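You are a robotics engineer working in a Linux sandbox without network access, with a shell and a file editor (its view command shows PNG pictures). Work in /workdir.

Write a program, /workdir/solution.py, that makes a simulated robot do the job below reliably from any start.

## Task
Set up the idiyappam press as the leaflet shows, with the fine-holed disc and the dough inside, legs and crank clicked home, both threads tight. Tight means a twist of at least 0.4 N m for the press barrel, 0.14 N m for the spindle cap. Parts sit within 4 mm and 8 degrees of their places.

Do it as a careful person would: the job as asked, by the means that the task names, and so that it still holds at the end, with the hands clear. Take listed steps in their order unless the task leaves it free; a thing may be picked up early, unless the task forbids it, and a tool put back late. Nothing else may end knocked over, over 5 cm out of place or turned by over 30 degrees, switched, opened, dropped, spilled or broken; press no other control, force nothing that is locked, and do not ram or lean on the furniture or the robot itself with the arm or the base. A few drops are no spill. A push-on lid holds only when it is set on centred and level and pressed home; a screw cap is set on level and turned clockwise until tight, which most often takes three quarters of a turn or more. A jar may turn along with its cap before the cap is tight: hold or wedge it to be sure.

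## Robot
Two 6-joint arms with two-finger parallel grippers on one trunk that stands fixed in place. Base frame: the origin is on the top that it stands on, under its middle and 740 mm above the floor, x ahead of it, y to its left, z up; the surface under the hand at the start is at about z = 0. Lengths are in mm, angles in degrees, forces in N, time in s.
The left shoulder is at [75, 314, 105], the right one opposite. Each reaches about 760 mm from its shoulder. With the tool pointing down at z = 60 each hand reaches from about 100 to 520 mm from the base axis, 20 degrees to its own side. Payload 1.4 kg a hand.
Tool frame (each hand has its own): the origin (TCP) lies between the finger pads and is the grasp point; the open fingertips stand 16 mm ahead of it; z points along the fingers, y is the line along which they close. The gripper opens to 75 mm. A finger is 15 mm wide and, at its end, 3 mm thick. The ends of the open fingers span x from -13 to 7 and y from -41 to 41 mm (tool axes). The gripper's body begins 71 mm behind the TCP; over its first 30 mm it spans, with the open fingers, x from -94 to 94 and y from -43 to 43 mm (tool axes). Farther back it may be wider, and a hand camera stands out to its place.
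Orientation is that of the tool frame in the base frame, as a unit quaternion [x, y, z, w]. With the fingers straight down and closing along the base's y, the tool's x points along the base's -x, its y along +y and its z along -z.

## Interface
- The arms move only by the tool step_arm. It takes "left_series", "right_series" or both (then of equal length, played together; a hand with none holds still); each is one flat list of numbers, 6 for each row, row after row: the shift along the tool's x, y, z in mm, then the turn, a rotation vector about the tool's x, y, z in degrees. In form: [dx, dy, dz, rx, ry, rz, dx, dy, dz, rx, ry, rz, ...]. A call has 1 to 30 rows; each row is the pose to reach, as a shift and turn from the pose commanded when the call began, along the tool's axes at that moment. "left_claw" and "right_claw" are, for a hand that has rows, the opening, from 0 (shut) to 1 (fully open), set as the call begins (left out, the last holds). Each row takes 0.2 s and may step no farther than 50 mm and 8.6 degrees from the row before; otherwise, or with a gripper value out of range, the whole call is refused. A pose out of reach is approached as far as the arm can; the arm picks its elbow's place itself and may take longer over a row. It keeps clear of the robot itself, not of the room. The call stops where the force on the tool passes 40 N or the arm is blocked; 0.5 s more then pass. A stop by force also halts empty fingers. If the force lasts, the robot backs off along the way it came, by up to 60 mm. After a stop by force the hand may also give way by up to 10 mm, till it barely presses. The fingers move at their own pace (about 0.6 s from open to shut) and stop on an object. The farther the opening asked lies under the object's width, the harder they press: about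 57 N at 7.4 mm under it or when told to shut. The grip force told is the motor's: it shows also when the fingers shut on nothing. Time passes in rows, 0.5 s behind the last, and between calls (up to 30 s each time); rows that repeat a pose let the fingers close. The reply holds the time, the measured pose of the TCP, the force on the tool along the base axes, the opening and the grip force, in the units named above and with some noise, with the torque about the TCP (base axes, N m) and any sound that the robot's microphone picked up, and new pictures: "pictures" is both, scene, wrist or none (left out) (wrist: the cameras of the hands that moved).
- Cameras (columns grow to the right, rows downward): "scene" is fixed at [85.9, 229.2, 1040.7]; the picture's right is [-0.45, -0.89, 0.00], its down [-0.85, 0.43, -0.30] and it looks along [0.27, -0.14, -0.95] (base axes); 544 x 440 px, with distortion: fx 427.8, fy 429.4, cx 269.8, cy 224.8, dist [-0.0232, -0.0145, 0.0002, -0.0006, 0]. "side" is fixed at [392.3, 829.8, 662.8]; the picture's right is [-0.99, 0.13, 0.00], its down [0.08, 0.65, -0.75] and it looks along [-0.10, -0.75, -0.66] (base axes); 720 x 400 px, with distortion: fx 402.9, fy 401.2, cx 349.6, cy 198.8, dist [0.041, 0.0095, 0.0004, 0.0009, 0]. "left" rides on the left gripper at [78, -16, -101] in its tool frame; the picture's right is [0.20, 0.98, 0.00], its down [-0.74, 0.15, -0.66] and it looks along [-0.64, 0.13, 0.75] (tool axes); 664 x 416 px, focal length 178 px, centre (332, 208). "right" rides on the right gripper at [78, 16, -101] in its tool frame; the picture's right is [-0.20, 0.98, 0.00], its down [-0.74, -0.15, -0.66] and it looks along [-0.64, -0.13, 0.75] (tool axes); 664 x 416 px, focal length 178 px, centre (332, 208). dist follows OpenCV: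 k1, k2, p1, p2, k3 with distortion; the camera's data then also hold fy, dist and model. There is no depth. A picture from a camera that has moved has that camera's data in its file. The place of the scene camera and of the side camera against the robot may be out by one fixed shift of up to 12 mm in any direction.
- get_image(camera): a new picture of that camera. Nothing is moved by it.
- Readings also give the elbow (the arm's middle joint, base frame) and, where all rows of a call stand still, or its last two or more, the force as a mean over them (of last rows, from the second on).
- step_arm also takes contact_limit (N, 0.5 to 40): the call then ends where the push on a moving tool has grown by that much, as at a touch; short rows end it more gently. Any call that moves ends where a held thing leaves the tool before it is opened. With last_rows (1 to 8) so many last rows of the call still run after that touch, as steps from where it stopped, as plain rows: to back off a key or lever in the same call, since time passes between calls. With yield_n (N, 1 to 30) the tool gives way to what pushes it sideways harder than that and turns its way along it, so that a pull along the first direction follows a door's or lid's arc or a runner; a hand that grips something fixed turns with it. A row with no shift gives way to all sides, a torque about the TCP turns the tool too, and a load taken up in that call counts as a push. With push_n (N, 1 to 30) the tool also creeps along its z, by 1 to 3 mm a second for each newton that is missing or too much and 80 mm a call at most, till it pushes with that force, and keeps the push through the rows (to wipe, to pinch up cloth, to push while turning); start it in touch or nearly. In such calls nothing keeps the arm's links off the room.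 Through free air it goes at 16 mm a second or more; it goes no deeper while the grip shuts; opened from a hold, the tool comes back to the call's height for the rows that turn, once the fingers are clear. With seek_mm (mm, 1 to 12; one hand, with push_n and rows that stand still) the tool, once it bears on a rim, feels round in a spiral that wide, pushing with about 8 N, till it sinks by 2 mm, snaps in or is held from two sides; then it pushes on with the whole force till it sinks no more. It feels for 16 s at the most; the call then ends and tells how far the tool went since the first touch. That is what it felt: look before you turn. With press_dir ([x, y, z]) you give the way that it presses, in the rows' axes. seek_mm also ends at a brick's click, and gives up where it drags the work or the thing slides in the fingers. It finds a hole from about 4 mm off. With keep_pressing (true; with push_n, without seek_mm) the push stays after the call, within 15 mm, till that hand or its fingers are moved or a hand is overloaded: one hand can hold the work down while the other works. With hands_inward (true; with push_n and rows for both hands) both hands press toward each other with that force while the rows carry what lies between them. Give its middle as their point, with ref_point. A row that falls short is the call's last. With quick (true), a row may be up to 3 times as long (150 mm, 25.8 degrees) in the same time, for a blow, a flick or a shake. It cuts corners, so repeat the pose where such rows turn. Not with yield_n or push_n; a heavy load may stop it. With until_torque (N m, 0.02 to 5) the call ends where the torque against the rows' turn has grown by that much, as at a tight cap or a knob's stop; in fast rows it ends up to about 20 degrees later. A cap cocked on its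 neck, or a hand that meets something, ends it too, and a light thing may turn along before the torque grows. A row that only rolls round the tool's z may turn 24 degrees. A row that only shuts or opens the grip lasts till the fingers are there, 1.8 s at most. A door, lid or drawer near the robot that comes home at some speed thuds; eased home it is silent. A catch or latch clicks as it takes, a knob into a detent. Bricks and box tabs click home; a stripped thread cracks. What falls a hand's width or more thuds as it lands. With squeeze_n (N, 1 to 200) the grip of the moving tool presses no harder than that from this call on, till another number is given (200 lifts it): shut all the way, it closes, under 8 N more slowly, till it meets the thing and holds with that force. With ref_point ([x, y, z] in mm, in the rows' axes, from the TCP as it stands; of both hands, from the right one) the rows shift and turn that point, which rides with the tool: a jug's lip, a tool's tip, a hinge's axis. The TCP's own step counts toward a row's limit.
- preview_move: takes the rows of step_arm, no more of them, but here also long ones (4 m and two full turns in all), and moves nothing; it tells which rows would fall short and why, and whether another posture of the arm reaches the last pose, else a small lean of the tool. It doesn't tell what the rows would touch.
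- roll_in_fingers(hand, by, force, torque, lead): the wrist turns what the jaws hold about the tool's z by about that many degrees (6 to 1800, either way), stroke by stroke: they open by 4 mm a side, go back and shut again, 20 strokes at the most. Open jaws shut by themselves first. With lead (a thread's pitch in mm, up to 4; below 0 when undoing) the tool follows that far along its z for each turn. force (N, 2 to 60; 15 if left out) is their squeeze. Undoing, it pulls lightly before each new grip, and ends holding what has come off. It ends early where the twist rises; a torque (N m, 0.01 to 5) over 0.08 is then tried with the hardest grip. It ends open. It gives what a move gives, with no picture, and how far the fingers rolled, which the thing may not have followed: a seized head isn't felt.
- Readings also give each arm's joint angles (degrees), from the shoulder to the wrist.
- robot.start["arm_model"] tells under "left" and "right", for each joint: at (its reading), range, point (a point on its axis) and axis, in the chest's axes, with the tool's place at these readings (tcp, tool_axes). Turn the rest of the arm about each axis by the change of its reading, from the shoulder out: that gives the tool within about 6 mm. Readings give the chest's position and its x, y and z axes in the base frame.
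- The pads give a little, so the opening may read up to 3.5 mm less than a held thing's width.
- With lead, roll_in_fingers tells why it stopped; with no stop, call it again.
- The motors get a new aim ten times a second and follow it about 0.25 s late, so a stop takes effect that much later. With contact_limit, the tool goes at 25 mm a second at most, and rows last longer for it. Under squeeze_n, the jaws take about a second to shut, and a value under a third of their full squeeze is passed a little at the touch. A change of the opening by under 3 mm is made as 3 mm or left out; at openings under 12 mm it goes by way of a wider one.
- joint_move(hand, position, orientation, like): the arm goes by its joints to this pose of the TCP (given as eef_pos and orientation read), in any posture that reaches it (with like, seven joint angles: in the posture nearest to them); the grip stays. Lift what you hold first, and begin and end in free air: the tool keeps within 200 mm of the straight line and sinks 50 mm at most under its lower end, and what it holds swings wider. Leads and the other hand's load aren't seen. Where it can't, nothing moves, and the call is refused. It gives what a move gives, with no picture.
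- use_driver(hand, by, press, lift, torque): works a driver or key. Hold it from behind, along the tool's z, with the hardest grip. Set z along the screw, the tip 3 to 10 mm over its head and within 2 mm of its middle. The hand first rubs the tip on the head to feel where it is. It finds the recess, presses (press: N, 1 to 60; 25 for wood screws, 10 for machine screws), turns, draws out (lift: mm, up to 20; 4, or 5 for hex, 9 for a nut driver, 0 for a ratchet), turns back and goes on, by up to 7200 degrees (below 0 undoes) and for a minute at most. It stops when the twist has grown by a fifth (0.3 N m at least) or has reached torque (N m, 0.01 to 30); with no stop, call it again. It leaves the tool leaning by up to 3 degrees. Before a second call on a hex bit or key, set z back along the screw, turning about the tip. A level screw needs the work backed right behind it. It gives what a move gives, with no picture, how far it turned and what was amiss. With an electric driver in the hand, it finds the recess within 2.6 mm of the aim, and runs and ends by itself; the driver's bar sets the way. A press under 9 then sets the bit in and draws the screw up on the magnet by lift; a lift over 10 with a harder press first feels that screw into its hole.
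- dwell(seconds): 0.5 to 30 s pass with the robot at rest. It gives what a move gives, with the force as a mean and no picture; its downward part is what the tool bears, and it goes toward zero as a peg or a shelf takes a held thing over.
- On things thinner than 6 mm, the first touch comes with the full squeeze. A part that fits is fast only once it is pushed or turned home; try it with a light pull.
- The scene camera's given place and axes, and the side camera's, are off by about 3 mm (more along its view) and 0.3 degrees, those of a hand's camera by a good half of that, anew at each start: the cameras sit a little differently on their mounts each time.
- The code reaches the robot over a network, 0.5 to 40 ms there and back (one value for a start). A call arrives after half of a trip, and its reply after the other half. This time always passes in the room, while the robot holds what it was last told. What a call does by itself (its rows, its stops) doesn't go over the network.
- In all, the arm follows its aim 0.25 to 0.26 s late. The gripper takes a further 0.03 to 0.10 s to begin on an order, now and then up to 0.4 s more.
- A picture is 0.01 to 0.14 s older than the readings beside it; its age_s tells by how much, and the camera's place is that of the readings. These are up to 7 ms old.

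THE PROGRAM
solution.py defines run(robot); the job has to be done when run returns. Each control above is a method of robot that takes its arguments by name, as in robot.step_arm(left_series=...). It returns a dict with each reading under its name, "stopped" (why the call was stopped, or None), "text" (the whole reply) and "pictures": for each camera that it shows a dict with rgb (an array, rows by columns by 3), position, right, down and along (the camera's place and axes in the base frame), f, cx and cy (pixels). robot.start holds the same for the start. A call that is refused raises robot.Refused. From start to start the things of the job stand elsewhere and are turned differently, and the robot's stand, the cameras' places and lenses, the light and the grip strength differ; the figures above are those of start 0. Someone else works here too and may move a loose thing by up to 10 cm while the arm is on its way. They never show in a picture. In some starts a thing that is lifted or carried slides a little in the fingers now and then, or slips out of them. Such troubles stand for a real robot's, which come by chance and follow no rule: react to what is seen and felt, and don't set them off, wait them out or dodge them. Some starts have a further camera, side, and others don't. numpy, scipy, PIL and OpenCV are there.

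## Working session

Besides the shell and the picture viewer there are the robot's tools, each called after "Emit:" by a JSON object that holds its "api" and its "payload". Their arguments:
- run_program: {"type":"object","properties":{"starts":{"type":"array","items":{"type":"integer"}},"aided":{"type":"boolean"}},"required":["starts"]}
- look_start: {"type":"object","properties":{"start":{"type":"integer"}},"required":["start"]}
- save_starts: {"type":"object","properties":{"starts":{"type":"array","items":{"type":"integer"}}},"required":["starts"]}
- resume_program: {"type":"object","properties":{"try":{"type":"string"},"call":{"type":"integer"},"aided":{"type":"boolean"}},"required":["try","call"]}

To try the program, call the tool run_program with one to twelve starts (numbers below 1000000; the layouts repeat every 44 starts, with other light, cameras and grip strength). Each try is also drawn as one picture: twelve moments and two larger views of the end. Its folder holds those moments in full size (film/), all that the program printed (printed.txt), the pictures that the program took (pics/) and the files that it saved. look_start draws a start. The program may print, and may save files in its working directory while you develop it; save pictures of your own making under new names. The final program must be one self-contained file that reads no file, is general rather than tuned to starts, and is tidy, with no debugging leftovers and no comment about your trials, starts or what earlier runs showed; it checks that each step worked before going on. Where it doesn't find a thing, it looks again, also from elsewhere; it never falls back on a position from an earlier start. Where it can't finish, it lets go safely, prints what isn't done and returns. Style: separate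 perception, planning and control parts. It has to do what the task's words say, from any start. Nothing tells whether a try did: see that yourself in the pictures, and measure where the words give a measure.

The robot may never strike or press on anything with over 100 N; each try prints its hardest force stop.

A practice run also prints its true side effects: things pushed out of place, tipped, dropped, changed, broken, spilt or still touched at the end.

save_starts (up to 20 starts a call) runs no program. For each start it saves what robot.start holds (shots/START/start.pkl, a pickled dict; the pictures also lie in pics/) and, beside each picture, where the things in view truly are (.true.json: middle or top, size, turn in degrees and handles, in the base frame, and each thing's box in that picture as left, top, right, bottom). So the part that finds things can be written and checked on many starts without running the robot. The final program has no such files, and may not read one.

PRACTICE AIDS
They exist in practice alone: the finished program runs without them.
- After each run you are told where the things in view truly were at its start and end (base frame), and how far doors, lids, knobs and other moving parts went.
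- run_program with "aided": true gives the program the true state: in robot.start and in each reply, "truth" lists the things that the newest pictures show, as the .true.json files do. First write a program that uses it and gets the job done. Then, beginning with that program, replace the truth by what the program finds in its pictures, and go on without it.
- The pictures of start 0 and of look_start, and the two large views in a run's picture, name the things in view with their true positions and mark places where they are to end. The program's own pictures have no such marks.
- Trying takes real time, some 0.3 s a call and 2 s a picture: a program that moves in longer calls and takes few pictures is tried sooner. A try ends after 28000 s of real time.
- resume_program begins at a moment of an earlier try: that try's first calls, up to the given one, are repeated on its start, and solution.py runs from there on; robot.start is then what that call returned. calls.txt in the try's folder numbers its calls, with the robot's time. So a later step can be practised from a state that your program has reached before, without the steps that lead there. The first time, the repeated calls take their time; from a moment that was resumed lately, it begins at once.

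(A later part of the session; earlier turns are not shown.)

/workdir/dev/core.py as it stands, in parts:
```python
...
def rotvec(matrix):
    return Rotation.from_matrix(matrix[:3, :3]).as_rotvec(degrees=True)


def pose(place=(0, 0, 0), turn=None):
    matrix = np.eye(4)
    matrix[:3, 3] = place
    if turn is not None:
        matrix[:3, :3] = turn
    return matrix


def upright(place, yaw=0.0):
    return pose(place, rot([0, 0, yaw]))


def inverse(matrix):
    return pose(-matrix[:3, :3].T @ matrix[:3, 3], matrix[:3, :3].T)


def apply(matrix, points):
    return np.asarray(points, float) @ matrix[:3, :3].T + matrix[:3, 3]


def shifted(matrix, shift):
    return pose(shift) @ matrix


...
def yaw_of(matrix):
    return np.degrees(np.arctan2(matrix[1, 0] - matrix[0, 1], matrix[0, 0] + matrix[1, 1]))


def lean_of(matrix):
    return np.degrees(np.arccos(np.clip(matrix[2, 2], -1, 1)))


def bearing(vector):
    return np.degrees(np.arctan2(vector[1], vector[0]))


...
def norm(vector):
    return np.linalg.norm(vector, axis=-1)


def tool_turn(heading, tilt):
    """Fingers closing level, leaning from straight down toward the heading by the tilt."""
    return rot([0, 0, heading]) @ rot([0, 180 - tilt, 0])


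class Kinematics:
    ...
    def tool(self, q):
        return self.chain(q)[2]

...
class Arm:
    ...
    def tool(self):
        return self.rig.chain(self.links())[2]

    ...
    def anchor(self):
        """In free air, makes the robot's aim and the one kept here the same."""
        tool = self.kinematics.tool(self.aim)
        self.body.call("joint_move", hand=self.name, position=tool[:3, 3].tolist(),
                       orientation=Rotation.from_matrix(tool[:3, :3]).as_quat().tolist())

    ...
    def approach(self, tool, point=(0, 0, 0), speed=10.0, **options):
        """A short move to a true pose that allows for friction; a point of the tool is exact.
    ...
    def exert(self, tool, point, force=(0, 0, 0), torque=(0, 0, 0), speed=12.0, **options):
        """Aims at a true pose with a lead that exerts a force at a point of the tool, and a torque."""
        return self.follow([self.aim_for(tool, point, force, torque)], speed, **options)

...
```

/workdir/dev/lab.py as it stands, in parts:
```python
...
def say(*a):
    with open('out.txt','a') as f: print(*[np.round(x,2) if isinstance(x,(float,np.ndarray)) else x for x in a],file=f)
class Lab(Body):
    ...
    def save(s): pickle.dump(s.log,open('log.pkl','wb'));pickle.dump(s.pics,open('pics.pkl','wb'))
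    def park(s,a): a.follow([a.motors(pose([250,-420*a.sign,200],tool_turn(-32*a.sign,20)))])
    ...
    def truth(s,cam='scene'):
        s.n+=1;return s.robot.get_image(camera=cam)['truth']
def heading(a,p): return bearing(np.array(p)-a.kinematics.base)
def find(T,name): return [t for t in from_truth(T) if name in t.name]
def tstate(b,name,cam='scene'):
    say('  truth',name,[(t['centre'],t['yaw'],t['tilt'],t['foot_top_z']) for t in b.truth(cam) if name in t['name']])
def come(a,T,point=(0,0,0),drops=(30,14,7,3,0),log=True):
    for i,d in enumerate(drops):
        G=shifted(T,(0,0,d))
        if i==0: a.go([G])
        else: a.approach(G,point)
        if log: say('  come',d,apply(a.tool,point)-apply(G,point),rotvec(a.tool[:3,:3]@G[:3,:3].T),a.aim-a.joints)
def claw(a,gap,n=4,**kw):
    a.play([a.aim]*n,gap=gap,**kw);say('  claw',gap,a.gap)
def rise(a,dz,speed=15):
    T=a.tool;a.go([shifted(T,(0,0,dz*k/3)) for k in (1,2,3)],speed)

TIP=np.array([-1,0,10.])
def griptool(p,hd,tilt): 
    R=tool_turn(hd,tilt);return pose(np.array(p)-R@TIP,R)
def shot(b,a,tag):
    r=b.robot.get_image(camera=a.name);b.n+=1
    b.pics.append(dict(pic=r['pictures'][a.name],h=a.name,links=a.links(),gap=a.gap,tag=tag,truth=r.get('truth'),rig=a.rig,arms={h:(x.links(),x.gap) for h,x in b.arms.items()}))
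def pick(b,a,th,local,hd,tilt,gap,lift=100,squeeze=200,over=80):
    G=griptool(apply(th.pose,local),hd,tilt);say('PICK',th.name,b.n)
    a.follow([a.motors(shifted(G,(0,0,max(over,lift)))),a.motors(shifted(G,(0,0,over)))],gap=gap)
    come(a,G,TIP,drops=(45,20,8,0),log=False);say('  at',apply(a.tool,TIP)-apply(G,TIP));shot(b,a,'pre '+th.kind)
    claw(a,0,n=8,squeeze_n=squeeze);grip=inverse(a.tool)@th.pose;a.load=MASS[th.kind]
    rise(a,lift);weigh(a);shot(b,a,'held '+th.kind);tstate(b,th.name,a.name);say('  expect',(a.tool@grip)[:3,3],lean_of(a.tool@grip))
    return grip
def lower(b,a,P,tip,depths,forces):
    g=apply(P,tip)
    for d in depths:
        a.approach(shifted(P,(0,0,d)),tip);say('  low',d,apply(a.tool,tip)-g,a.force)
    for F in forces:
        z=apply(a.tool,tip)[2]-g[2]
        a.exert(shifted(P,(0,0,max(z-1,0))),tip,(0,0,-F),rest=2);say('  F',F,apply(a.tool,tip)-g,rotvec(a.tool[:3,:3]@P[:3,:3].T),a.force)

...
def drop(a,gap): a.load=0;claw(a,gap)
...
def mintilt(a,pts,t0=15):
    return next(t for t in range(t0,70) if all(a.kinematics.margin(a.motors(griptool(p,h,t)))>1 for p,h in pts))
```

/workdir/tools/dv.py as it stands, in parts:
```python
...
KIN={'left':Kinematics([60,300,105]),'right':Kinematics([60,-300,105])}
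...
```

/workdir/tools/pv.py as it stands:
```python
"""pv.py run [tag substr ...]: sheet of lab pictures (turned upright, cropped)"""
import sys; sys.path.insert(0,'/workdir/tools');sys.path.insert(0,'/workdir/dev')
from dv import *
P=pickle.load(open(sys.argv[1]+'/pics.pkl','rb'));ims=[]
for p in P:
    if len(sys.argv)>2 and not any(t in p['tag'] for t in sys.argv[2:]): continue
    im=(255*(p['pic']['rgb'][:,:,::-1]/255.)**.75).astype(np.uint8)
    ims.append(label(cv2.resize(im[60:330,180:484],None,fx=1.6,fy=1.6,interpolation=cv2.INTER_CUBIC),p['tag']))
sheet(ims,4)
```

```bash
cd /workdir && cat $(ls -d runs/* | tail -1)/out.txt
```

```text
tilt 23
  regrip [ -0.12  -0.24 173.41] 7
  claw 0 47.3
  s 0 36 1.9 [ -0.79   0.15 173.26] [0.66 0.98 1.34] [ 2.5 -1.5  7.3] [-0.16  0.07  0.14]
  s 0 24 1.8 [ -0.96   0.44 173.26] [0.91 0.86 1.3 ] [ 1.  -1.3  7.5] [-0.19 -0.08  0.12]
  s 0 12 1.9 [ -0.55   0.85 173.22] [0.93 0.76 1.34] [ 2.5 -2.2  8. ] [-0.2  -0.03  0.15]
  s 0 0 1.5 [ -0.32   1.74 173.05] [1.01 0.49 0.8 ] [ 3.7 -2.7  6.9] [-0.05  0.16  0.18]
  s 0 -12 2.0 [ -0.21   1.47 173.2 ] [1.37 0.58 1.3 ] [-0.4 -0.5  5.4] [-0.04  0.15  0.14]
  s 0 -24 1.8 [  0.05   1.54 172.87] [1.91 0.26 1.2 ] [-3.3  1.7  1.5] [-0.07  0.1   0.13]
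  s 0 -36 2.1 [ -0.64   0.7  172.9 ] [2.12 0.16 1.21] [-2.9  1.5  1.8] [-0.16  0.13  0.13]
  s 0 -48 1.7 [  1.01   2.18 172.91] [ 1.52 -0.06  1.19] [ 2.4 -1.8  7. ] [0.03 0.12 0.14]
  claw 68 68.4
  regrip [ -0.56   0.67 172.09] 21
  claw 0 46.8
  s 1 36 1.9 [ -0.42  -0.45 171.93] [0.35 0.88 1.29] [ 3.  -2.   8.2] [-0.3  -0.09  0.13]
  s 1 24 1.8 [ -0.47   0.47 171.89] [0.68 0.74 1.35] [ 2.6 -2.2  8.5] [-0.33 -0.01  0.15]
  s 1 12 1.5 [ -0.65   0.33 171.8 ] [1.18 0.63 1.24] [ 3.1 -2.   8.2] [-0.14  0.17  0.12]
  s 1 0 1.6 [ -1.06  -0.15 171.65] [1.22 0.62 1.41] [ 1.7 -1.4  7.3] [-0.3   0.05  0.14]
  s 1 -12 1.4 [ -0.46   0.8  171.62] [1.55 0.36 1.16] [-0.2  0.5  5.6] [-0.05  0.22  0.13]
  s 1 -24 1.9 [ -0.48   0.8  171.55] [2.18 0.25 1.35] [-2.   1.8  1. ] [-0.25  0.13  0.14]
  s 1 -36 1.6 [ -0.17   0.79 171.49] [ 2.07 -0.05  1.31] [-3.7  1.3  2.3] [-0.03  0.19  0.16]
  s 1 -48 1.5 [  0.42   1.09 171.38] [ 1.76 -0.27  1.18] [ 2.1 -1.2  7.3] [0.1  0.29 0.12]
  claw 68 67.9
  regrip [  0.     0.48 170.58] 35
  claw 0 47.1
  s 2 36 1.8 [ -0.2    0.26 170.42] [0.77 0.98 0.84] [ 3.8 -3.6  9. ] [0.21 0.07 0.14]
  s 2 24 2.2 [ -0.19   0.23 170.2 ] [1.1  1.12 1.14] [-0.8  0.   3. ] [-0.11 -0.06  0.15]
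  s 2 12 2.3 [ -0.47   0.01 170.1 ] [1.14 1.02 1.23] [ 3.2 -2.3  8.1] [-0.15  0.05  0.2 ]
  s 2 0 2.4 [ -0.18   0.23 170.19] [1.26 0.94 1.24] [-0.2  0.2  4. ] [-0.22 -0.04  0.15]
  s 2 -12 2.0 [  0.36   0.98 169.91] [1.75 0.56 0.77] [ 1.4 -1.4  6.4] [ 0.01 -0.03  0.11]
  s 2 -24 2.0 [  0.31   1.07 169.92] [1.95 0.34 0.93] [-2.8  1.2  1.1] [-0.06  0.03  0.15]
  s 2 -36 2.2 [ -0.09   0.47 169.9 ] [2.05 0.22 1.22] [-0.4 -0.3  3.1] [-0.02  0.13  0.1 ]
  s 2 -48 2.2 [  0.27   0.14 169.71] [ 2.24 -0.08  1.33] [-3.1  2.3  1.4] [-0.22  0.13  0.11]
  claw 68 67.9
  regrip [ -0.7    0.56 170.33] 49
  claw 0 47.3
  s 3 36 1.8 [ -0.37   0.24 170.83] [0.63 0.84 1.22] [ 2.3 -1.8  7. ] [-0.25 -0.15  0.12]
  s 3 24 1.6 [ -1.08  -0.59 170.42] [1.24 0.91 0.98] [-0.3  0.4  4.9] [-0.15 -0.02  0.09]
  s 3 12 3.4 [ -0.62   0.31 170.34] [1.2  1.51 2.51] [ 2.6 -3.   7.5] [ 0.07 -0.01  0.41]
  truth barrel [([373.0, 58.0, 139.0], -50.0, 0, [99.0, 179.0])]
  truth board [([359.0, 75.0, 10.0], -88.0, 0, [0.0, 20.0])]
  M 5 0.3 15.6 [ -0.7    0.28 170.27] [1.5  0.88 0.68] [-0.6  0.3  5.3] [ 0.04 -0.07  0.16] [-88.0, -88.0, -50.0]
  M 5 0.5 15.4 [ -0.74   0.32 170.28] [1.49 1.15 1.44] [-0.2 -1.1  5. ] [ 0.03 -0.08  0.25] [-88.0, -88.0, -50.0]
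  M 10 0.5 15.7 [ -1.     0.44 169.77] [3.   1.56 1.6 ] [0.3 0.8 9.4] [-0.09 -0.16  0.26] [-88.0, -88.0, -50.0]
  M 15 0.6 16.0 [ -1.32   1.66 169.4 ] [4.38 1.86 1.66] [ 1.  -0.7 15.4] [-0.08 -0.21  0.3 ] [-88.0, -88.0, -51.0]
  M 20 0.7 16.4 [ -3.02   2.53 167.17] [5.95 2.26 1.76] [ 1.5 -0.5 20. ] [-0.05 -0.25  0.3 ] [-88.0, -88.0, -51.0]
  M 20 0.8 16.3 [ -2.99   2.32 167.31] [5.57 2.37 1.79] [ 0.4  0.  20.6] [-0.18 -0.27  0.3 ] [-88.0, -88.0, -51.0]
  M 25 1.0 16.0 [ -3.44   2.8  162.68] [7.32 2.75 1.17] [ 2.6 -1.3 24.5] [-0.24 -0.32  0.2 ] [-88.0, -88.0, -51.0]
  M 25 1.2 14.8 [ -3.42   2.71 161.64] [7.36 2.99 1.21] [ 2.4  1.  25.6] [-0.33 -0.35  0.21] [-88.0, -88.0, -51.0]
  M 25 1.5 14.0 [ -3.52   2.76 161.41] [7.42 3.86 2.95] [ 1.   1.7 24.1] [-0.54 -0.38  0.44] [-88.0, -89.0, -51.0]
  M 25 2 11.1 [ -4.04   2.82 161.08] [7.24 4.1  3.27] [ 1.8  1.5 26. ] [-0.63 -0.31  0.62] [-88.0, -89.0, -53.0]
  claw 68 68.1
  truth barrel [([372.0, 58.0, 139.0], -53.0, 0, [99.0, 179.0])]
```

```bash
cd /workdir && export OMP_NUM_THREADS=1 && python - <<'E'
import sys; sys.path.insert(0,'/workdir/tools')
from dv import *
log=pickle.load(open('runs/014_start0/log.pkl','rb'));K=KIN['left']
T0=K.tool(log[-19][3]['left'][1])
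for c,kw,r,st in log[-20:]:
    aim,q=st['left'];T=K.tool(q);print(q,aim-q,T[:3,3]-T0[:3,3],rotvec(T[:3,:3]@T0[:3,:3].T),r['left_finger_gap'],r['left_grasp_force'],r['left_torque'])
print(T0)
E
```

```text
[-38.35  17.46 -18.57  78.82 -15.44 -45.61] [-0.33  1.08 -0.91  0.54 -0.41 -0.4 ] [-0.3   1.64  2.51] [-0.28 -0.33  0.27] 67.9 0.0 [-0.05, 0.02, -0.03]
[-38.53  18.05 -18.8   78.86 -15.43 -45.51] [-0.27  0.84 -0.98  0.5  -0.42 -0.51] [0. 0. 0.] [0. 0. 0.] 67.9 0.1 [-0.02, 0.01, -0.04]
[-38.68  18.43 -19.51  79.3  -15.62 -45.9 ] [-0.12  0.46 -0.28  0.06 -0.23 -0.12] [ 0.47 -1.15  0.85] [ 0.09 -0.07  0.25] 47.3 56.8 [-0.18, -0.08, -0.02]
[-37.93  16.59 -16.73  75.58 -12.47 -34.66] [0.04 0.85 1.61 0.63 0.84 1.22] [0.88 1.04 0.05] [ -0.38   0.25 -10.32] 47.3 57.0 [-0.25, -0.15, 0.12]
[-37.28  14.78 -13.99  71.92  -8.31 -22.12] [0.23 1.13 1.21 1.24 0.91 0.98] [ 0.86  1.41 -0.73] [ -1.11   0.22 -22.68] 47.3 56.6 [-0.15, -0.02, 0.09]
[-36.38  13.9  -12.69  70.12  -4.25 -11.58] [0.25 1.1  1.34 1.2  1.51 2.51] [ 1.72  2.8  -0.95] [ -1.76   0.39 -33.  ] 47.3 56.3 [0.07, -0.01, 0.41]
[-36.59  13.92 -12.72  70.16  -4.31 -11.62] [-0.03  1.26  1.12  1.5   0.88  0.68] [ 0.99  1.87 -1.01] [ -1.7    0.41 -33.15] 47.3 56.7 [0.04, -0.07, 0.16]
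[-36.64  13.91 -12.71  70.16  -4.2  -11.49] [-0.14  1.27  1.12  1.49  1.15  1.44] [ 0.62  1.47 -0.99] [ -1.77   0.44 -33.35] 47.3 56.7 [0.03, -0.08, 0.25]
[-36.68  14.03 -12.79  70.31  -4.32 -11.4 ] [-0.08  2.45  2.3   3.    1.56  1.6 ] [ 0.49  1.74 -1.44] [ -1.56   0.59 -33.44] 47.3 56.3 [-0.09, -0.16, 0.26]
[-36.62  14.06 -12.78  70.53  -4.32 -11.27] [-0.24  3.73  3.51  4.38  1.86  1.66] [ 0.    2.68 -1.73] [ -1.43   0.82 -33.5 ] 47.3 56.5 [-0.08, -0.21, 0.3]
[-36.72  14.01 -12.3   70.58  -4.38 -11.11] [-0.25  5.08  4.2   5.95  2.26  1.76] [-1.67  3.55 -3.81] [ -1.15   1.26 -33.72] 47.3 56.7 [-0.05, -0.25, 0.3]
[-36.76  13.93 -12.22  70.46  -4.41 -11.01] [-0.31  5.07  4.75  5.57  2.37  1.79] [-1.64  3.35 -3.7 ] [ -1.14   1.14 -33.85] 47.3 56.6 [-0.18, -0.27, 0.3]
[-36.81  14.41 -11.9   70.42  -4.12  -9.29] [-0.41  5.9   5.49  7.32  2.75  1.17] [-2.    3.84 -8.06] [ -0.59   1.92 -35.61] 47.1 55.7 [-0.24, -0.32, 0.2]
[-36.82  13.73 -10.67  69.21  -3.81  -7.99] [-0.52  6.35  5.65  7.36  2.99  1.21] [-1.96  3.84 -9.31] [ -0.66   1.35 -36.95] 47.1 54.5 [-0.33, -0.35, 0.21]
[-36.83  13.45 -10.22  68.78  -3.57  -6.91] [-0.63  6.5   5.62  7.42  3.86  2.95] [-2.02  3.94 -9.63] [ -0.61   1.14 -38.06] 47.1 54.6 [-0.54, -0.38, 0.44]
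[-36.68  13.48 -10.21  68.82  -2.42  -3.81] [-1.07  6.42  5.74  7.24  4.1   3.27] [-2.37  4.13 -9.88] [ -0.65   1.44 -41.22] 47.1 54.7 [-0.63, -0.31, 0.62]
[-36.43  12.52 -10.39  67.87  -2.28  -4.14] [-0.12  0.92  0.17  0.94 -0.22  0.27] [ 1.05  2.79 -2.68] [ -1.48  -0.56 -40.72] 47.1 54.7 [-0.22, -0.09, 0.04]
[-36.41  12.73 -10.35  68.12  -2.3   -4.15] [-0.13  0.72  0.13  0.69 -0.2   0.28] [ 0.39  3.46 -4.28] [ -1.32  -0.08 -40.68] 68.1 0.0 [-0.08, -0.07, 0.0]
[-36.32  13.97 -19.07  75.32  -2.18  -4.11] [ 0.06  0.69 -0.83  0.35 -0.03 -0.07] [-0.99  4.8  26.31] [ -1.49  -0.31 -40.67] 68.1 0.1 [-0.08, -0.02, 0.01]
[ 30.1  -13.16   8.87  77.43  -0.41  -0.48] [-0.03 -0.35  0.53  0.29  0.48  0.16] [-98.61 331.64  22.1 ] [-2.5   1.68 21.77] 68.1 0.0 [0.05, -0.05, 0.11]
[[ -0.93  -0.16   0.32 354.87]
 [ -0.14   0.99   0.08  83.07]
 [ -0.33   0.04  -0.94 175.43]
 [  0.     0.     0.     1.  ]]
```

View /workdir/runs/014_start0/film.png

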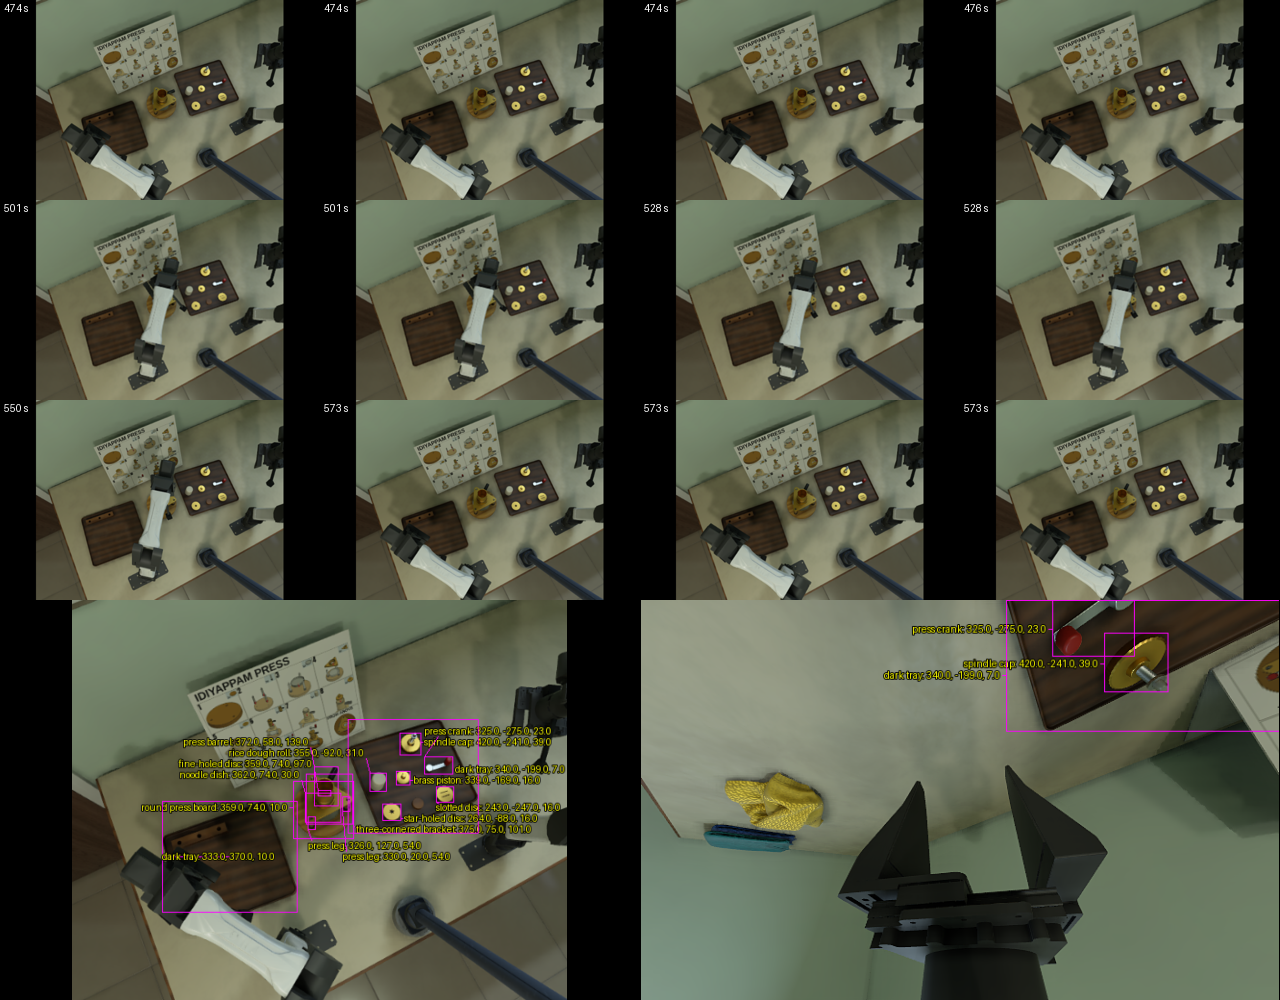

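```bash
cd /workdir && export OMP_NUM_THREADS=1 && tail -1 runs/014_start0/calls.txt && cat >> dev/lab.py <<'E'
def hdg(T): return bearing(T[:3,1])-90
def wring(b,a,c,tilt,name,F,steps,d=2.):
    hd=hdg(a.tool);h0=hd;z=apply(a.tool,TIP)[2]
    for i in range(steps):
        hd-=d;a.exert(griptool([c[0],c[1],min(z,apply(a.tool,TIP)[2]+1)],hd,tilt),TIP,(0,0,-F),rest=2)
        say('  W',F,round(hd-h0,1),round(hdg(a.tool)-h0,1),apply(a.tool,TIP)-c,(a.aim-a.joints)[3:],a.force,a.torque,a.gap,[t['yaw'] for t in b.truth(a.name) if name in t['name'] or 'board' in t['name']])
E
cat > solution.py <<'E'
import sys; sys.path.insert(0,'/workdir/dev')
from lab import *
def run(robot):
    b=Lab(robot)
    for a in b.arms.values(): a.anchor()
    try: job(b)
    finally: b.save()
def job(b):
    a=b.L;T=b.truth();board=find(T,'board')[0];c=board.place*[1,1,0];by=yaw_of(board.pose)
    tilt=23;h0=heading(a,c)
    for F,d,n,first in ((4,-1.5,8,1),(4,2,12,0),(12,2,10,0)):
        G=griptool([c[0],c[1],171],h0+12*np.sign(d),tilt)
        if first: a.go([griptool([c[0],c[1],241],h0,tilt+14),shifted(G,(0,0,22))],gap=68);a.approach(shifted(G,(0,0,8)),TIP)
        else: a.go([G])
        a.approach(G,TIP);a.approach(G,TIP);claw(a,0)
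        wring(b,a,c,tilt,'barrel',F,n,d);a.exert(a.tool,TIP);drop(a,68)
    rise(a,30);b.park(a)
E
```

```text
462 573.5 s get_image
```

Emit:
{"api": "resume_program", "payload": {"try": "014_start0", "call": 462, "aided": true}}

```text
start 0: the program ran to its end; ended at 642 s after 84 calls; force stops 0; side effects: none; picture: runs/015_start0/film.png
truly, at the start (base frame, mm): round press board middle [360.0, 74.0, 10.0], turned -86.0 degrees; noodle dish middle [302.0, 459.0, 14.0], turned -96.0 degrees; three-cornered bracket middle [291.0, 306.0, 15.0], turned -96.0 degrees; fine-holed disc middle [254.0, -168.0, 16.0], turned -98.0 degrees; rice dough roll middle [355.0, -92.0, 31.0], turned -98.0 degrees; brass piston middle [339.0, -169.0, 16.0], turned -98.0 degrees; press leg middle [441.0, 464.0, 54.0], turned -96.0 degrees; press leg middle [435.0, 410.0, 54.0], turned -96.0 degrees; press leg middle [430.0, 355.0, 54.0], turned -96.0 degrees; press barrel middle [436.0, -128.0, 44.0], turned -98.0 degrees; spindle cap middle [420.0, -241.0, 39.0], turned -98.0 degrees; press crank middle [325.0, -275.0, 23.0], turned -98.0 degrees; dark tray middle [340.0, -199.0, 7.0], turned -98.0 degrees; slotted disc middle [243.0, -247.0, 16.0], turned -98.0 degrees; dark tray middle [333.0, 370.0, 10.0], turned -96.0 degrees; star-holed disc middle [264.0, -88.0, 16.0], turned -98.0 degrees
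truly, at the end (base frame, mm): round press board middle [359.0, 75.0, 10.0], turned -113.0 degrees; noodle dish middle [362.0, 73.0, 30.0], turned 175.0 degrees; three-cornered bracket middle [374.0, 69.0, 101.0], turned -114.0 degrees; fine-holed disc middle [360.0, 75.0, 97.0], turned -108.0 degrees; rice dough roll middle [355.0, -92.0, 31.0], turned -98.0 degrees; brass piston middle [339.0, -169.0, 16.0], turned -98.0 degrees; press leg middle [352.0, 137.0, 54.0], turned -179.0 degrees; press leg middle [416.0, 51.0, 54.0], turned -170.0 degrees; press leg middle [310.0, 38.0, 54.0], turned -176.0 degrees; press barrel middle [363.0, 54.0, 139.0], turned -80.0 degrees; spindle cap middle [420.0, -241.0, 39.0], turned -98.0 degrees; press crank middle [325.0, -275.0, 23.0], turned -98.0 degrees; dark tray middle [333.0, 370.0, 10.0], turned -96.0 degrees; slotted disc middle [243.0, -247.0, 16.0], turned -98.0 degrees; dark tray middle [340.0, -199.0, 7.0], turned -98.0 degrees; star-holed disc middle [264.0, -88.0, 16.0], turned -98.0 degrees
```

```bash
cd /workdir && cat $(ls -d runs/* | tail -1)/out.txt
```

```text
  claw 0 47.3
  W 4 1.5 -0.1 [  0.13  -0.46 167.69] [ 0.64 -0.15 -1.48] [1.8 0.1 4.9] [ 0.11  0.11 -0.16] 47.3 [-88.0, -52.0]
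  W 4 3.0 0.9 [  0.13  -0.36 167.71] [ 0.66 -0.35 -1.98] [ 3.2 -1.7  7.5] [ 0.1  -0.02 -0.28] 47.3 [-88.0, -51.0]
  W 4 4.5 1.8 [  0.68   0.3  167.74] [ 0.69 -0.62 -2.73] [ 3.5 -2.1  6.7] [ 0.06  0.07 -0.45] 47.3 [-88.0, -51.0]
  W 4 6.0 2.9 [  0.45   0.22 167.81] [ 0.7  -0.74 -3.05] [ 3.9 -1.4  6.7] [ 0.06  0.01 -0.43] 47.3 [-87.0, -50.0]
  W 4 7.5 4.6 [  0.93   0.85 167.75] [ 0.79 -0.75 -2.98] [ 3.8 -1.1  7.7] [ 0.04  0.06 -0.45] 47.3 [-85.0, -48.0]
  W 4 9.0 6.2 [  0.56   0.43 167.74] [ 0.82 -0.67 -2.84] [ 4.2 -0.9  7.2] [ 0.14  0.04 -0.47] 47.3 [-84.0, -46.0]
  W 4 10.5 7.9 [  0.45   0.18 167.76] [ 0.84 -0.6  -2.54] [3.1 0.  7.2] [ 0.07 -0.11 -0.39] 47.3 [-84.0, -45.0]
  W 4 12.0 9.6 [  0.13   0.04 167.74] [ 0.85 -0.48 -2.36] [ 3.1 -1.2  5.9] [ 0.06 -0.13 -0.33] 47.3 [-84.0, -43.0]
  claw 68 68.1
  claw 0 47.3
  W 4 -2.0 -0.1 [  0.31   1.05 169.93] [1.04 0.5  1.7 ] [ 0.2 -1.9  6.4] [-0.08  0.09  0.2 ] 47.3 [-84.0, -43.0]
  W 4 -4.0 -1.5 [ -0.42  -0.11 169.95] [0.94 0.86 2.47] [ 1.6 -0.2  4.5] [-0.11  0.18  0.35] 47.3 [-84.0, -44.0]
  W 4 -6.0 -3.4 [ -0.21  -0.1  169.89] [0.92 0.85 2.55] [ 0.2 -2.   4.8] [-0.03  0.14  0.39] 47.3 [-84.0, -46.0]
  W 4 -8.0 -5.0 [ -0.1   -0.19 169.88] [0.89 1.   2.98] [ 1.  -1.1  4.7] [-0.12  0.16  0.47] 47.3 [-84.0, -48.0]
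  W 4 -10.0 -6.9 [  1.22   1.77 170.06] [0.82 0.8  2.71] [-0.4 -0.3  3.9] [-0.03  0.08  0.48] 47.3 [-86.0, -50.0]
  W 4 -12.0 -8.9 [  0.49   0.4  170.12] [1.06 0.92 2.92] [ 1.3 -2.   4.9] [-0.01 -0.01  0.45] 47.3 [-88.0, -52.0]
  W 4 -14.0 -10.8 [  1.73   1.89 169.91] [1.08 0.83 2.75] [-1.5 -0.9  3.8] [-0.05  0.01  0.44] 47.3 [-90.0, -54.0]
  W 4 -16.0 -12.9 [  1.45   1.55 169.85] [1.18 0.84 2.72] [ 0.2 -1.6  5. ] [-0.03  0.03  0.46] 47.3 [-92.0, -56.0]
  W 4 -18.0 -14.8 [  1.08   0.8  169.93] [1.28 0.86 2.94] [ 0.9 -0.7  5.1] [0.01 0.07 0.44] 47.3 [-93.0, -58.0]
  W 4 -20.0 -17.0 [  0.69   0.25 169.84] [1.34 0.8  2.78] [ 1.1 -1.   4. ] [0.01 0.1  0.44] 47.3 [-96.0, -60.0]
  W 4 -22.0 -19.2 [  0.48  -0.12 169.77] [1.52 0.71 2.72] [ 0.4 -1.5  4.4] [0.07 0.19 0.39] 47.3 [-98.0, -62.0]
  W 4 -24.0 -21.3 [  0.79   0.4  169.73] [1.6  0.57 2.53] [-1.5 -0.3  2.7] [-0.03 -0.14  0.42] 47.3 [-100.0, -64.0]
  claw 68 68.1
  claw 0 47.3
  W 12 -2.0 -0.0 [ -0.     1.46 170.73] [3.8  0.91 1.72] [-1.2 -1.3 11.2] [ 0.08 -0.25  0.27] 47.3 [-100.0, -65.0]
  W 12 -4.0 -0.5 [ -0.78   0.46 170.69] [3.68 1.55 3.4 ] [-1.  -0.9 10.6] [-0.1  -0.2   0.49] 47.3 [-100.0, -65.0]
  W 12 -6.0 -2.0 [ -0.14   1.48 170.72] [3.57 1.55 3.8 ] [-1.  -1.8 10.8] [-0.03 -0.23  0.6 ] 47.3 [-101.0, -66.0]
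  W 12 -8.0 -3.9 [  0.83   3.15 170.47] [3.67 1.33 3.58] [ 1.8 -3.4 12.7] [ 0.2  -0.12  0.63] 47.3 [-103.0, -68.0]
  W 12 -10.0 -5.7 [  0.72   3.14 170.48] [3.82 1.35 3.81] [ 0.9 -2.4 14.3] [-0.06 -0.16  0.65] 47.3 [-104.0, -70.0]
  W 12 -12.0 -7.6 [  0.24   2.69 170.46] [3.79 1.43 4.01] [-0.2 -2.5 12.3] [-0.18 -0.03  0.66] 47.3 [-106.0, -72.0]
  W 12 -14.0 -9.7 [  1.12   3.94 170.64] [3.83 1.14 3.6 ] [ 1.7 -1.8 13.4] [-0.08 -0.17  0.65] 47.3 [-108.0, -74.0]
  W 12 -16.0 -11.8 [  0.28   2.7  170.61] [3.95 1.22 3.74] [-0.7  0.1 11.2] [-0.11  0.04  0.59] 47.3 [-109.0, -76.0]
  W 12 -18.0 -13.8 [  0.56   2.84 170.64] [4.03 1.06 3.77] [-1.3 -0.2 10.8] [-0.08  0.03  0.62] 47.3 [-111.0, -78.0]
  W 12 -20.0 -15.6 [  0.71   3.17 170.64] [4.08 1.05 3.85] [-0.9  0.2 11.3] [-0.05 -0.14  0.61] 47.3 [-113.0, -80.0]
  claw 68 68.4
```

```bash
cd /workdir && export OMP_NUM_THREADS=1 && sed -i 's/((4,-1.5,8,1),(4,2,12,0),(12,2,10,0))/((17,2,8,1),(21,2,8,0),(26,2,6,0))/' solution.py
```

```text
(no output)
```

Emit:
{"api": "resume_program", "payload": {"try": "014_start0", "call": 462, "aided": true}}

```text
start 0: the program ran to its end; ended at 637 s after 68 calls; force stops 0; side effects: none; picture: runs/016_start0/film.png
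truly, at the start (base frame, mm): round press board middle [360.0, 74.0, 10.0], turned -86.0 degrees; noodle dish middle [302.0, 459.0, 14.0], turned -96.0 degrees; three-cornered bracket middle [291.0, 306.0, 15.0], turned -96.0 degrees; fine-holed disc middle [254.0, -168.0, 16.0], turned -98.0 degrees; rice dough roll middle [355.0, -92.0, 31.0], turned -98.0 degrees; brass piston middle [339.0, -169.0, 16.0], turned -98.0 degrees; press leg middle [441.0, 464.0, 54.0], turned -96.0 degrees; press leg middle [435.0, 410.0, 54.0], turned -96.0 degrees; press leg middle [430.0, 355.0, 54.0], turned -96.0 degrees; press barrel middle [436.0, -128.0, 44.0], turned -98.0 degrees; spindle cap middle [420.0, -241.0, 39.0], turned -98.0 degrees; press crank middle [325.0, -275.0, 23.0], turned -98.0 degrees; dark tray middle [340.0, -199.0, 7.0], turned -98.0 degrees; slotted disc middle [243.0, -247.0, 16.0], turned -98.0 degrees; dark tray middle [333.0, 370.0, 10.0], turned -96.0 degrees; star-holed disc middle [264.0, -88.0, 16.0], turned -98.0 degrees
truly, at the end (base frame, mm): round press board middle [360.0, 75.0, 10.0], turned -92.0 degrees; noodle dish middle [363.0, 74.0, 30.0], turned -165.0 degrees; three-cornered bracket middle [375.0, 74.0, 101.0], turned -93.0 degrees; fine-holed disc middle [360.0, 75.0, 97.0], turned -87.0 degrees; rice dough roll middle [355.0, -92.0, 31.0], turned -98.0 degrees; brass piston middle [339.0, -169.0, 16.0], turned -98.0 degrees; press leg middle [331.0, 130.0, 54.0], turned -158.0 degrees; press leg middle [422.0, 73.0, 54.0], turned -150.0 degrees; press leg middle [326.0, 23.0, 54.0], turned -156.0 degrees; press barrel middle [370.0, 57.0, 139.0], turned -60.0 degrees; spindle cap middle [420.0, -241.0, 39.0],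 turned -98.0 degrees; press crank middle [325.0, -275.0, 23.0], turned -98.0 degrees; dark tray middle [333.0, 370.0, 10.0], turned -96.0 degrees; slotted disc middle [243.0, -247.0, 16.0], turned -98.0 degrees; dark tray middle [340.0, -199.0, 7.0], turned -98.0 degrees; star-holed disc middle [264.0, -88.0, 16.0], turned -98.0 degrees
```

```bash
cd /workdir && cat $(ls -d runs/* | tail -1)/out.txt
```

```text
  claw 0 47.3
  W 17 -2.0 -0.4 [ -0.7    2.23 167.09] [4.83 1.12 1.33] [ 2.6 -1.7 18.5] [ 0.03 -0.16  0.16] 47.3 [-88.0, -53.0]
  W 17 -4.0 -2.3 [ -1.09   2.15 166.75] [5.25 1.3  1.51] [ 1.4 -2.1 18.8] [-0.05 -0.23  0.25] 47.1 [-88.0, -53.0]
  W 17 -6.0 -4.1 [ -1.62   2.2  166.42] [5.35 1.6  1.77] [-1.1 -0.2 16. ] [-0.06 -0.37  0.3 ] 47.1 [-88.0, -53.0]
  W 17 -8.0 -4.9 [ -1.61   2.1  166.28] [5.23 1.65 2.91] [-1.8 -0.1 15.3] [-0.03 -0.3   0.49] 46.8 [-88.0, -53.0]
  W 17 -10.0 -5.9 [ -1.54   2.02 166.27] [5.19 1.95 3.91] [-0.8 -0.9 17. ] [-0.16 -0.25  0.65] 46.8 [-88.0, -54.0]
  W 17 -12.0 -7.6 [ -0.78   3.33 166.28] [5.19 1.79 4.  ] [-0.6 -1.1 17.4] [-0.05 -0.32  0.66] 46.8 [-89.0, -55.0]
  W 17 -14.0 -9.3 [ -1.44   2.76 166.15] [5.3  1.98 4.47] [-1.2 -0.9 16.2] [-0.12 -0.27  0.75] 46.8 [-90.0, -57.0]
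  W 17 -16.0 -11.0 [  0.12   4.29 166.31] [5.44 1.75 4.35] [ 0.4 -2.6 18. ] [ 0.06 -0.24  0.76] 46.8 [-92.0, -59.0]
  claw 68 67.9
  claw 0 47.6
  W 21 -2.0 -0.2 [ -3.04   3.98 166.12] [6.25 1.77 1.62] [ 0.5 -1.  21.1] [-0.1  -0.22  0.28] 47.6 [-92.0, -58.0]
  W 21 -4.0 -0.9 [ -2.29   4.8  165.73] [5.79 1.94 2.66] [ 0.1 -0.7 22.2] [-0.09 -0.27  0.43] 47.6 [-92.0, -58.0]
  W 21 -6.0 -3.2 [ -3.03   3.61 164.65] [5.91 2.06 2.66] [-0.4 -1.4 21.7] [-0.12 -0.26  0.43] 47.3 [-92.0, -59.0]
  W 21 -8.0 -4.6 [ -2.65   4.67 164.64] [5.98 2.18 3.04] [ 0.6 -1.  22.4] [-0.05 -0.39  0.51] 47.3 [-92.0, -59.0]
  W 21 -10.0 -7.2 [ -3.4    5.24 164.56] [6.16 1.91 2.45] [ 0.  -2.1 22.3] [-0.16 -0.37  0.38] 47.3 [-92.0, -59.0]
  W 21 -12.0 -9.6 [ -4.09   5.41 164.22] [5.96 1.87 2.16] [-1.3  0.1 19.5] [-0.25 -0.49  0.32] 47.1 [-92.0, -59.0]
  W 21 -14.0 -10.8 [ -2.82   5.67 164.02] [5.88 1.36 2.74] [-1.9  0.2 19.8] [-0.13 -0.35  0.44] 46.8 [-92.0, -59.0]
  W 21 -16.0 -11.5 [ -3.22   5.27 163.43] [5.94 1.72 4.11] [-2.2 -0.3 20.2] [-0.17 -0.45  0.67] 46.8 [-92.0, -59.0]
  claw 68 67.9
  claw 0 47.3
  W 26 -2.0 -0.3 [ -2.73   3.15 162.66] [7.98 1.76 1.58] [ 2.8 -3.2 25. ] [-0.09 -0.3   0.22] 47.3 [-92.0, -59.0]
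  W 26 -4.0 -0.9 [ -2.31   3.16 161.39] [7.68 2.21 2.87] [ 1.  -2.  26.9] [-0.14 -0.38  0.51] 47.6 [-92.0, -59.0]
  W 26 -6.0 -2.2 [ -1.9    3.15 160.82] [8.03 2.11 3.59] [-0.3 -2.4 25.9] [-0.12 -0.4   0.63] 47.6 [-92.0, -59.0]
  W 26 -8.0 -2.8 [ -1.89   3.1  160.71] [7.91 2.59 4.97] [ 0.3 -2.3 26.2] [-0.14 -0.41  0.81] 47.6 [-92.0, -59.0]
  W 26 -10.0 -6.2 [  0.02   3.51 159.68] [8.48 1.79 3.31] [ 0.  -2.  26.7] [-0.19 -0.24  0.52] 47.3 [-92.0, -60.0]
  W 26 -12.0 -10.4 [  1.19   4.3  158.28] [8.73 1.12 0.93] [ 2.  -2.2 28.3] [-0.06 -0.31  0.18] 47.1 [-92.0, -60.0]
  claw 68 67.9
```

```bash
cd /workdir && export OMP_NUM_THREADS=1 && tail -1 runs/016_start0/calls.txt && cat >> dev/lab.py <<'E'
def carry(b,a,d,local,c,zfoot,gap,squeeze=200,dh=0,yaw=None,up=22):
    h1=heading(a,d.place);h2=heading(a,c)+dh
    tilt=mintilt(a,[(apply(d.pose,local)+[0,0,70],h1),(c+[0,0,zfoot+local[2]+up+4],h2)]);say('tilt',tilt)
    grip=pick(b,a,d,local,h1,tilt,gap,lift=70,over=55,squeeze=squeeze)
    P=upright(c+[0,0,zfoot],yaw_of(d.pose)+h2-h1)@inverse(grip);tip=grip[:3,3]
    side=(d.place-c)*[1,1,0];side=side/norm(side)*110;back=(a.kinematics.base-c)*[1,1,0];side+=back/norm(back)*50
    a.go([shifted(P,side+[0,0,up]),shifted(P,(0,0,up))],25);come(a,P,tip,(up,up-6,up-12,4,4));tstate(b,d.name,a.name);shot(b,a,'over '+d.kind)
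    return P,tip
def leave(b,a,name):
    rise(a,15);T=a.tool;R=tool_turn(hdg(T),180-lean_of(T)+12);a.go([pose(T[:3,3]+[0,0,45],R)]);shot(b,a,'done '+name);tstate(b,name,a.name)
E
cat > solution.py <<'E'
import sys; sys.path.insert(0,'/workdir/dev')
from lab import *
def run(robot):
    b=Lab(robot)
    for a in b.arms.values(): a.anchor()
    try: job(b)
    finally: b.save()
def job(b):
    a=b.L;T=b.truth();board=find(T,'board')[0];c=board.place*[1,1,0];by=yaw_of(board.pose)
    via=[pose([230,150,230],tool_turn(-40,25)),pose([240,-60,170],tool_turn(-60,25))]
    a.go(via)
    P,tip=carry(b,a,find(T,'dough')[0],(0,0,46),c,179,55,squeeze=4)
    lower(b,a,P,tip,(0,-4,-10,-18,-26,-34),());say('gap',a.gap);drop(a,48);leave(b,a,'dough')
    a.go(via)
    P,tip=carry(b,a,find(T,'piston')[0],(0,0,19),c,179,30)
    lower(b,a,P,tip,(0,-3,-6,-10,-15,-20,-23),());tstate(b,'piston',a.name);drop(a,19);leave(b,a,'piston')
    a.go(via)
    P,tip=carry(b,a,find(T,'cap')[0],(0,0,11),c,179,75,dh=30)
    lower(b,a,P,tip,(0,-3),(2,5,8));tstate(b,'cap',a.name)
E
```

```text
530 636.9 s step_arm
```

Emit:
{"api": "resume_program", "payload": {"try": "016_start0", "call": 530, "aided": true}}

```text
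start 0: the program ran to its end; ended at 748 s after 96 calls; force stops 0; side effects: press cover is still touched; picture: runs/017_start0/film.png
truly, at the start (base frame, mm): round press board middle [360.0, 74.0, 10.0], turned -86.0 degrees; noodle dish middle [302.0, 459.0, 14.0], turned -96.0 degrees; three-cornered bracket middle [291.0, 306.0, 15.0], turned -96.0 degrees; fine-holed disc middle [254.0, -168.0, 16.0], turned -98.0 degrees; rice dough roll middle [355.0, -92.0, 31.0], turned -98.0 degrees; brass piston middle [339.0, -169.0, 16.0], turned -98.0 degrees; press leg middle [441.0, 464.0, 54.0], turned -96.0 degrees; press leg middle [435.0, 410.0, 54.0], turned -96.0 degrees; press leg middle [430.0, 355.0, 54.0], turned -96.0 degrees; press barrel middle [436.0, -128.0, 44.0], turned -98.0 degrees; spindle cap middle [420.0, -241.0, 39.0], turned -98.0 degrees; press crank middle [325.0, -275.0, 23.0], turned -98.0 degrees; dark tray middle [340.0, -199.0, 7.0], turned -98.0 degrees; slotted disc middle [243.0, -247.0, 16.0], turned -98.0 degrees; dark tray middle [333.0, 370.0, 10.0], turned -96.0 degrees; star-holed disc middle [264.0, -88.0, 16.0], turned -98.0 degrees
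truly, at the end (base frame, mm): round press board middle [360.0, 75.0, 10.0], turned -92.0 degrees; noodle dish middle [363.0, 74.0, 30.0], turned -165.0 degrees; three-cornered bracket middle [374.0, 75.0, 101.0], turned -92.0 degrees; press leg middle [331.0, 130.0, 54.0], turned -158.0 degrees; press leg middle [422.0, 73.0, 54.0], turned -150.0 degrees; press leg middle [326.0, 23.0, 54.0], turned -156.0 degrees; press barrel middle [370.0, 57.0, 139.0], turned -59.0 degrees; spindle cap middle [359.0, 75.0, 210.0], turned -49.0 degrees; press crank middle [325.0, -275.0, 23.0], turned -98.0 degrees; slotted disc middle [243.0, -247.0, 16.0], turned -98.0 degrees; star-holed disc middle [264.0, -88.0, 16.0], turned -98.0 degrees; press leaflet middle [619.0, 62.0, 133.0], turned -90.0 degrees; dark tray middle [340.0, -199.0, 7.0], turned -98.0 degrees; dark tray middle [333.0, 370.0, 10.0], turned -96.0 degrees
```

```bash
cd /workdir && cat $(ls -d runs/* | tail -1)/out.txt; python tools/pv.py $(ls -d runs/* | tail -1)
```

```text
tilt 26
PICK rice dough roll 4
  at [ 0.09 -0.32  0.87]
  claw 0 32.5
  weigh [0.15 0.12 0.15] [ 0.04 -0.81  0.25  0.36  0.05 -0.01]
  truth rice dough roll [([356.0, -93.0, 93.0], -98.0, 1, [65.0, 120.0])]
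  expect [355.39 -92.49  65.6 ] 0.84
  come 22 [-0.39 -0.09 -2.94] [1.04 0.56 0.49] [ 0.29 -1.29  1.01 -1.24  0.8   0.53]
  come 16 [-0.4   0.84 -1.47] [0.05 0.3  0.49] [ 0.18 -0.69 -0.04 -0.55  0.35  0.35]
  come 10 [-0.09  0.19  0.51] [-0.09  0.11  0.35] [-0.2  -0.78  0.29 -0.77  0.31  0.26]
  come 4 [-0.3   0.55 -0.83] [0.03 0.25 0.37] [-0.21 -0.82  0.16 -0.8   0.33  0.27]
  come 4 [ 1.21 -0.78  1.61] [-0.35 -0.22  0.4 ] [-0.2  -0.76 -0.38 -0.6   0.31  0.33]
  truth rice dough roll [([362.0, 73.0, 212.0], -81.0, 0, [185.0, 239.0])]
  low 0 [ 0.25 -0.1   0.23] [ 3.4 -3.1  3.2]
  low -4 [ 0.29 -0.34 -4.45] [ 4.  -3.5  3.5]
  low -10 [ -0.53  -0.46 -10.05] [ 0.8 -0.5  1. ]
  low -18 [ -0.35  -0.13 -18.7 ] [ 3.4 -2.7  2.9]
  low -26 [ -0.65   0.22 -26.26] [ 3.7 -3.   2.3]
  low -34 [  0.24  -0.49 -33.2 ] [ 3.8 -2.3  1.2]
gap 32.5
  claw 48 47.6
  truth dough [([360.0, 74.0, 126.0], -81.0, 0, [99.0, 153.0])]
tilt 27
PICK brass piston 36
  at [ 0.12  0.06 -1.11]
  claw 0 12.0
  weigh [0.11 0.29 0.15] [-0.   -0.57 -0.61  0.9   0.01  0.01]
  truth brass piston [([338.0, -170.0, 75.0], -98.0, 1, [63.0, 88.0])]
  expect [ 338.7  -168.54   63.15] 0.96
  come 22 [-0.07 -1.45 -4.26] [0.62 0.75 0.54] [ 0.18 -1.18  0.26 -0.78  0.38  0.66]
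  come 16 [-0.48 -0.16 -2.06] [0.44 0.31 0.32] [ 0.16 -1.15  0.31 -0.95  0.35  0.69]
  come 10 [-0.38 -0.   -1.21] [0.4  0.18 0.27] [ 0.21 -1.31  0.44 -1.15  0.35  0.62]
  come 4 [-0.28 -0.07  0.59] [ 0.13 -0.2   0.2 ] [ 0.21 -1.13  0.37 -1.06  0.32  0.55]
  come 4 [-0.24 -0.33 -1.57] [ 0.25 -0.24  0.11] [ 0.29  0.48 -0.21 -0.59  0.43  0.49]
  truth brass piston [([360.0, 74.0, 193.0], -76.0, 0, [181.0, 206.0])]
  low 0 [-0.84  0.63 -1.4 ] [ 0.4 -0.5  0.8]
  low -3 [-0.77  0.89 -3.83] [ 3.  -2.9  1. ]
  low -6 [-0.42  1.09 -4.59] [ 4.2 -2.6  2. ]
  low -10 [-0.71  0.77 -9.11] [ 3.4 -1.7  1.1]
  low -15 [ -0.72   0.72 -15.85] [ 4.7 -1.7  1.6]
  low -20 [ -0.66   0.63 -19.8 ] [ 3.9 -1.8  1. ]
  low -23 [ -0.72   0.53 -22.04] [ 3.  -1.4  1.6]
  truth piston [([360.0, 74.0, 169.0], -76.0, 0, [157.0, 181.0])]
  claw 19 18.7
  truth piston [([359.0, 75.0, 165.0], -76.0, 0, [153.0, 177.0])]
tilt 48
PICK spindle cap 70
  at [0.04 0.51 0.87]
  claw 0 57.2
  weigh [0.18 0.86 0.12] [-0.03 -0.81  0.29  0.58 -0.03 -0.03]
  truth spindle cap [([421.0, -242.0, 96.0], -98.0, 1, [60.0, 131.0])]
  expect [ 421.65 -240.77   60.92] 0.64
  come 22 [-1.12 -1.48 -2.01] [0.5  0.4  0.33] [ 0.33 -1.27 -0.08 -2.34 -0.12  0.59]
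  come 16 [-1.39 -0.58 -1.74] [0.53 0.32 0.21] [ 0.3  -1.52  0.12 -2.62 -0.18  0.74]
  come 10 [-0.59 -0.24  0.08] [ 0.36 -0.16  0.02] [ 0.38 -1.45  0.12 -2.57 -0.19  0.35]
  come 4 [-0.71 -0.44 -0.18] [ 0.32 -0.14  0.04] [ 0.45 -1.45  0.12 -2.63 -0.19  0.42]
  come 4 [ 1.19 -0.77  0.73] [ 0.12 -0.46  0.06] [ 0.38 -0.02 -1.13 -2.15 -0.21  0.24]
  truth spindle cap [([362.0, 75.0, 218.0], -48.0, 0, [183.0, 254.0])]
  low 0 [ 0.13 -0.25 -0.56] [ 0.3 -0.3 -0.3]
  low -3 [-0.02 -0.19 -1.05] [ 2.3 -2.  -0.8]
  F 2 [-1.9   0.13 -3.3 ] [ 0.27  0.2  -0.06] [-1.7  1.1 -3.3]
  F 5 [-1.71  0.76 -3.56] [ 0.47  0.28 -0.05] [-0.8  0.9 -0.2]
  F 8 [-2.03  0.36 -3.8 ] [ 0.64  0.39 -0.23] [-1.7  1.2  2.9]
  truth cap [([359.0, 75.0, 210.0], -49.0, 0, [175.0, 245.0])]
```

```bash
cd /workdir && export OMP_NUM_THREADS=1 && python - <<'E'
import pickle
log=pickle.load(open('runs/017_start0/log.pkl','rb'))
print([(r['left_finger_gap'],r['left_grasp_force']) for c,kw,r,st in log[6:28]])
E
tail -1 runs/017_start0/calls.txt
```

```text
[(54.9, 0.0), (54.9, 0.1), (32.5, 2.5), (32.5, 2.4), (32.5, 3.4), (32.5, 2.6), (32.5, 2.6), (32.5, 2.8), (32.5, 2.7), (32.5, 2.9), (32.5, 2.7), (32.5, 2.5), (32.5, 2.6), (32.5, 2.5), (32.5, 3.0), (32.5, 2.9), (32.5, 2.9), (32.5, 2.5), (47.6, 0.1), (47.6, 0.1), (47.6, 0.1), (47.6, 0.1)]
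626 747.6 s get_image
```

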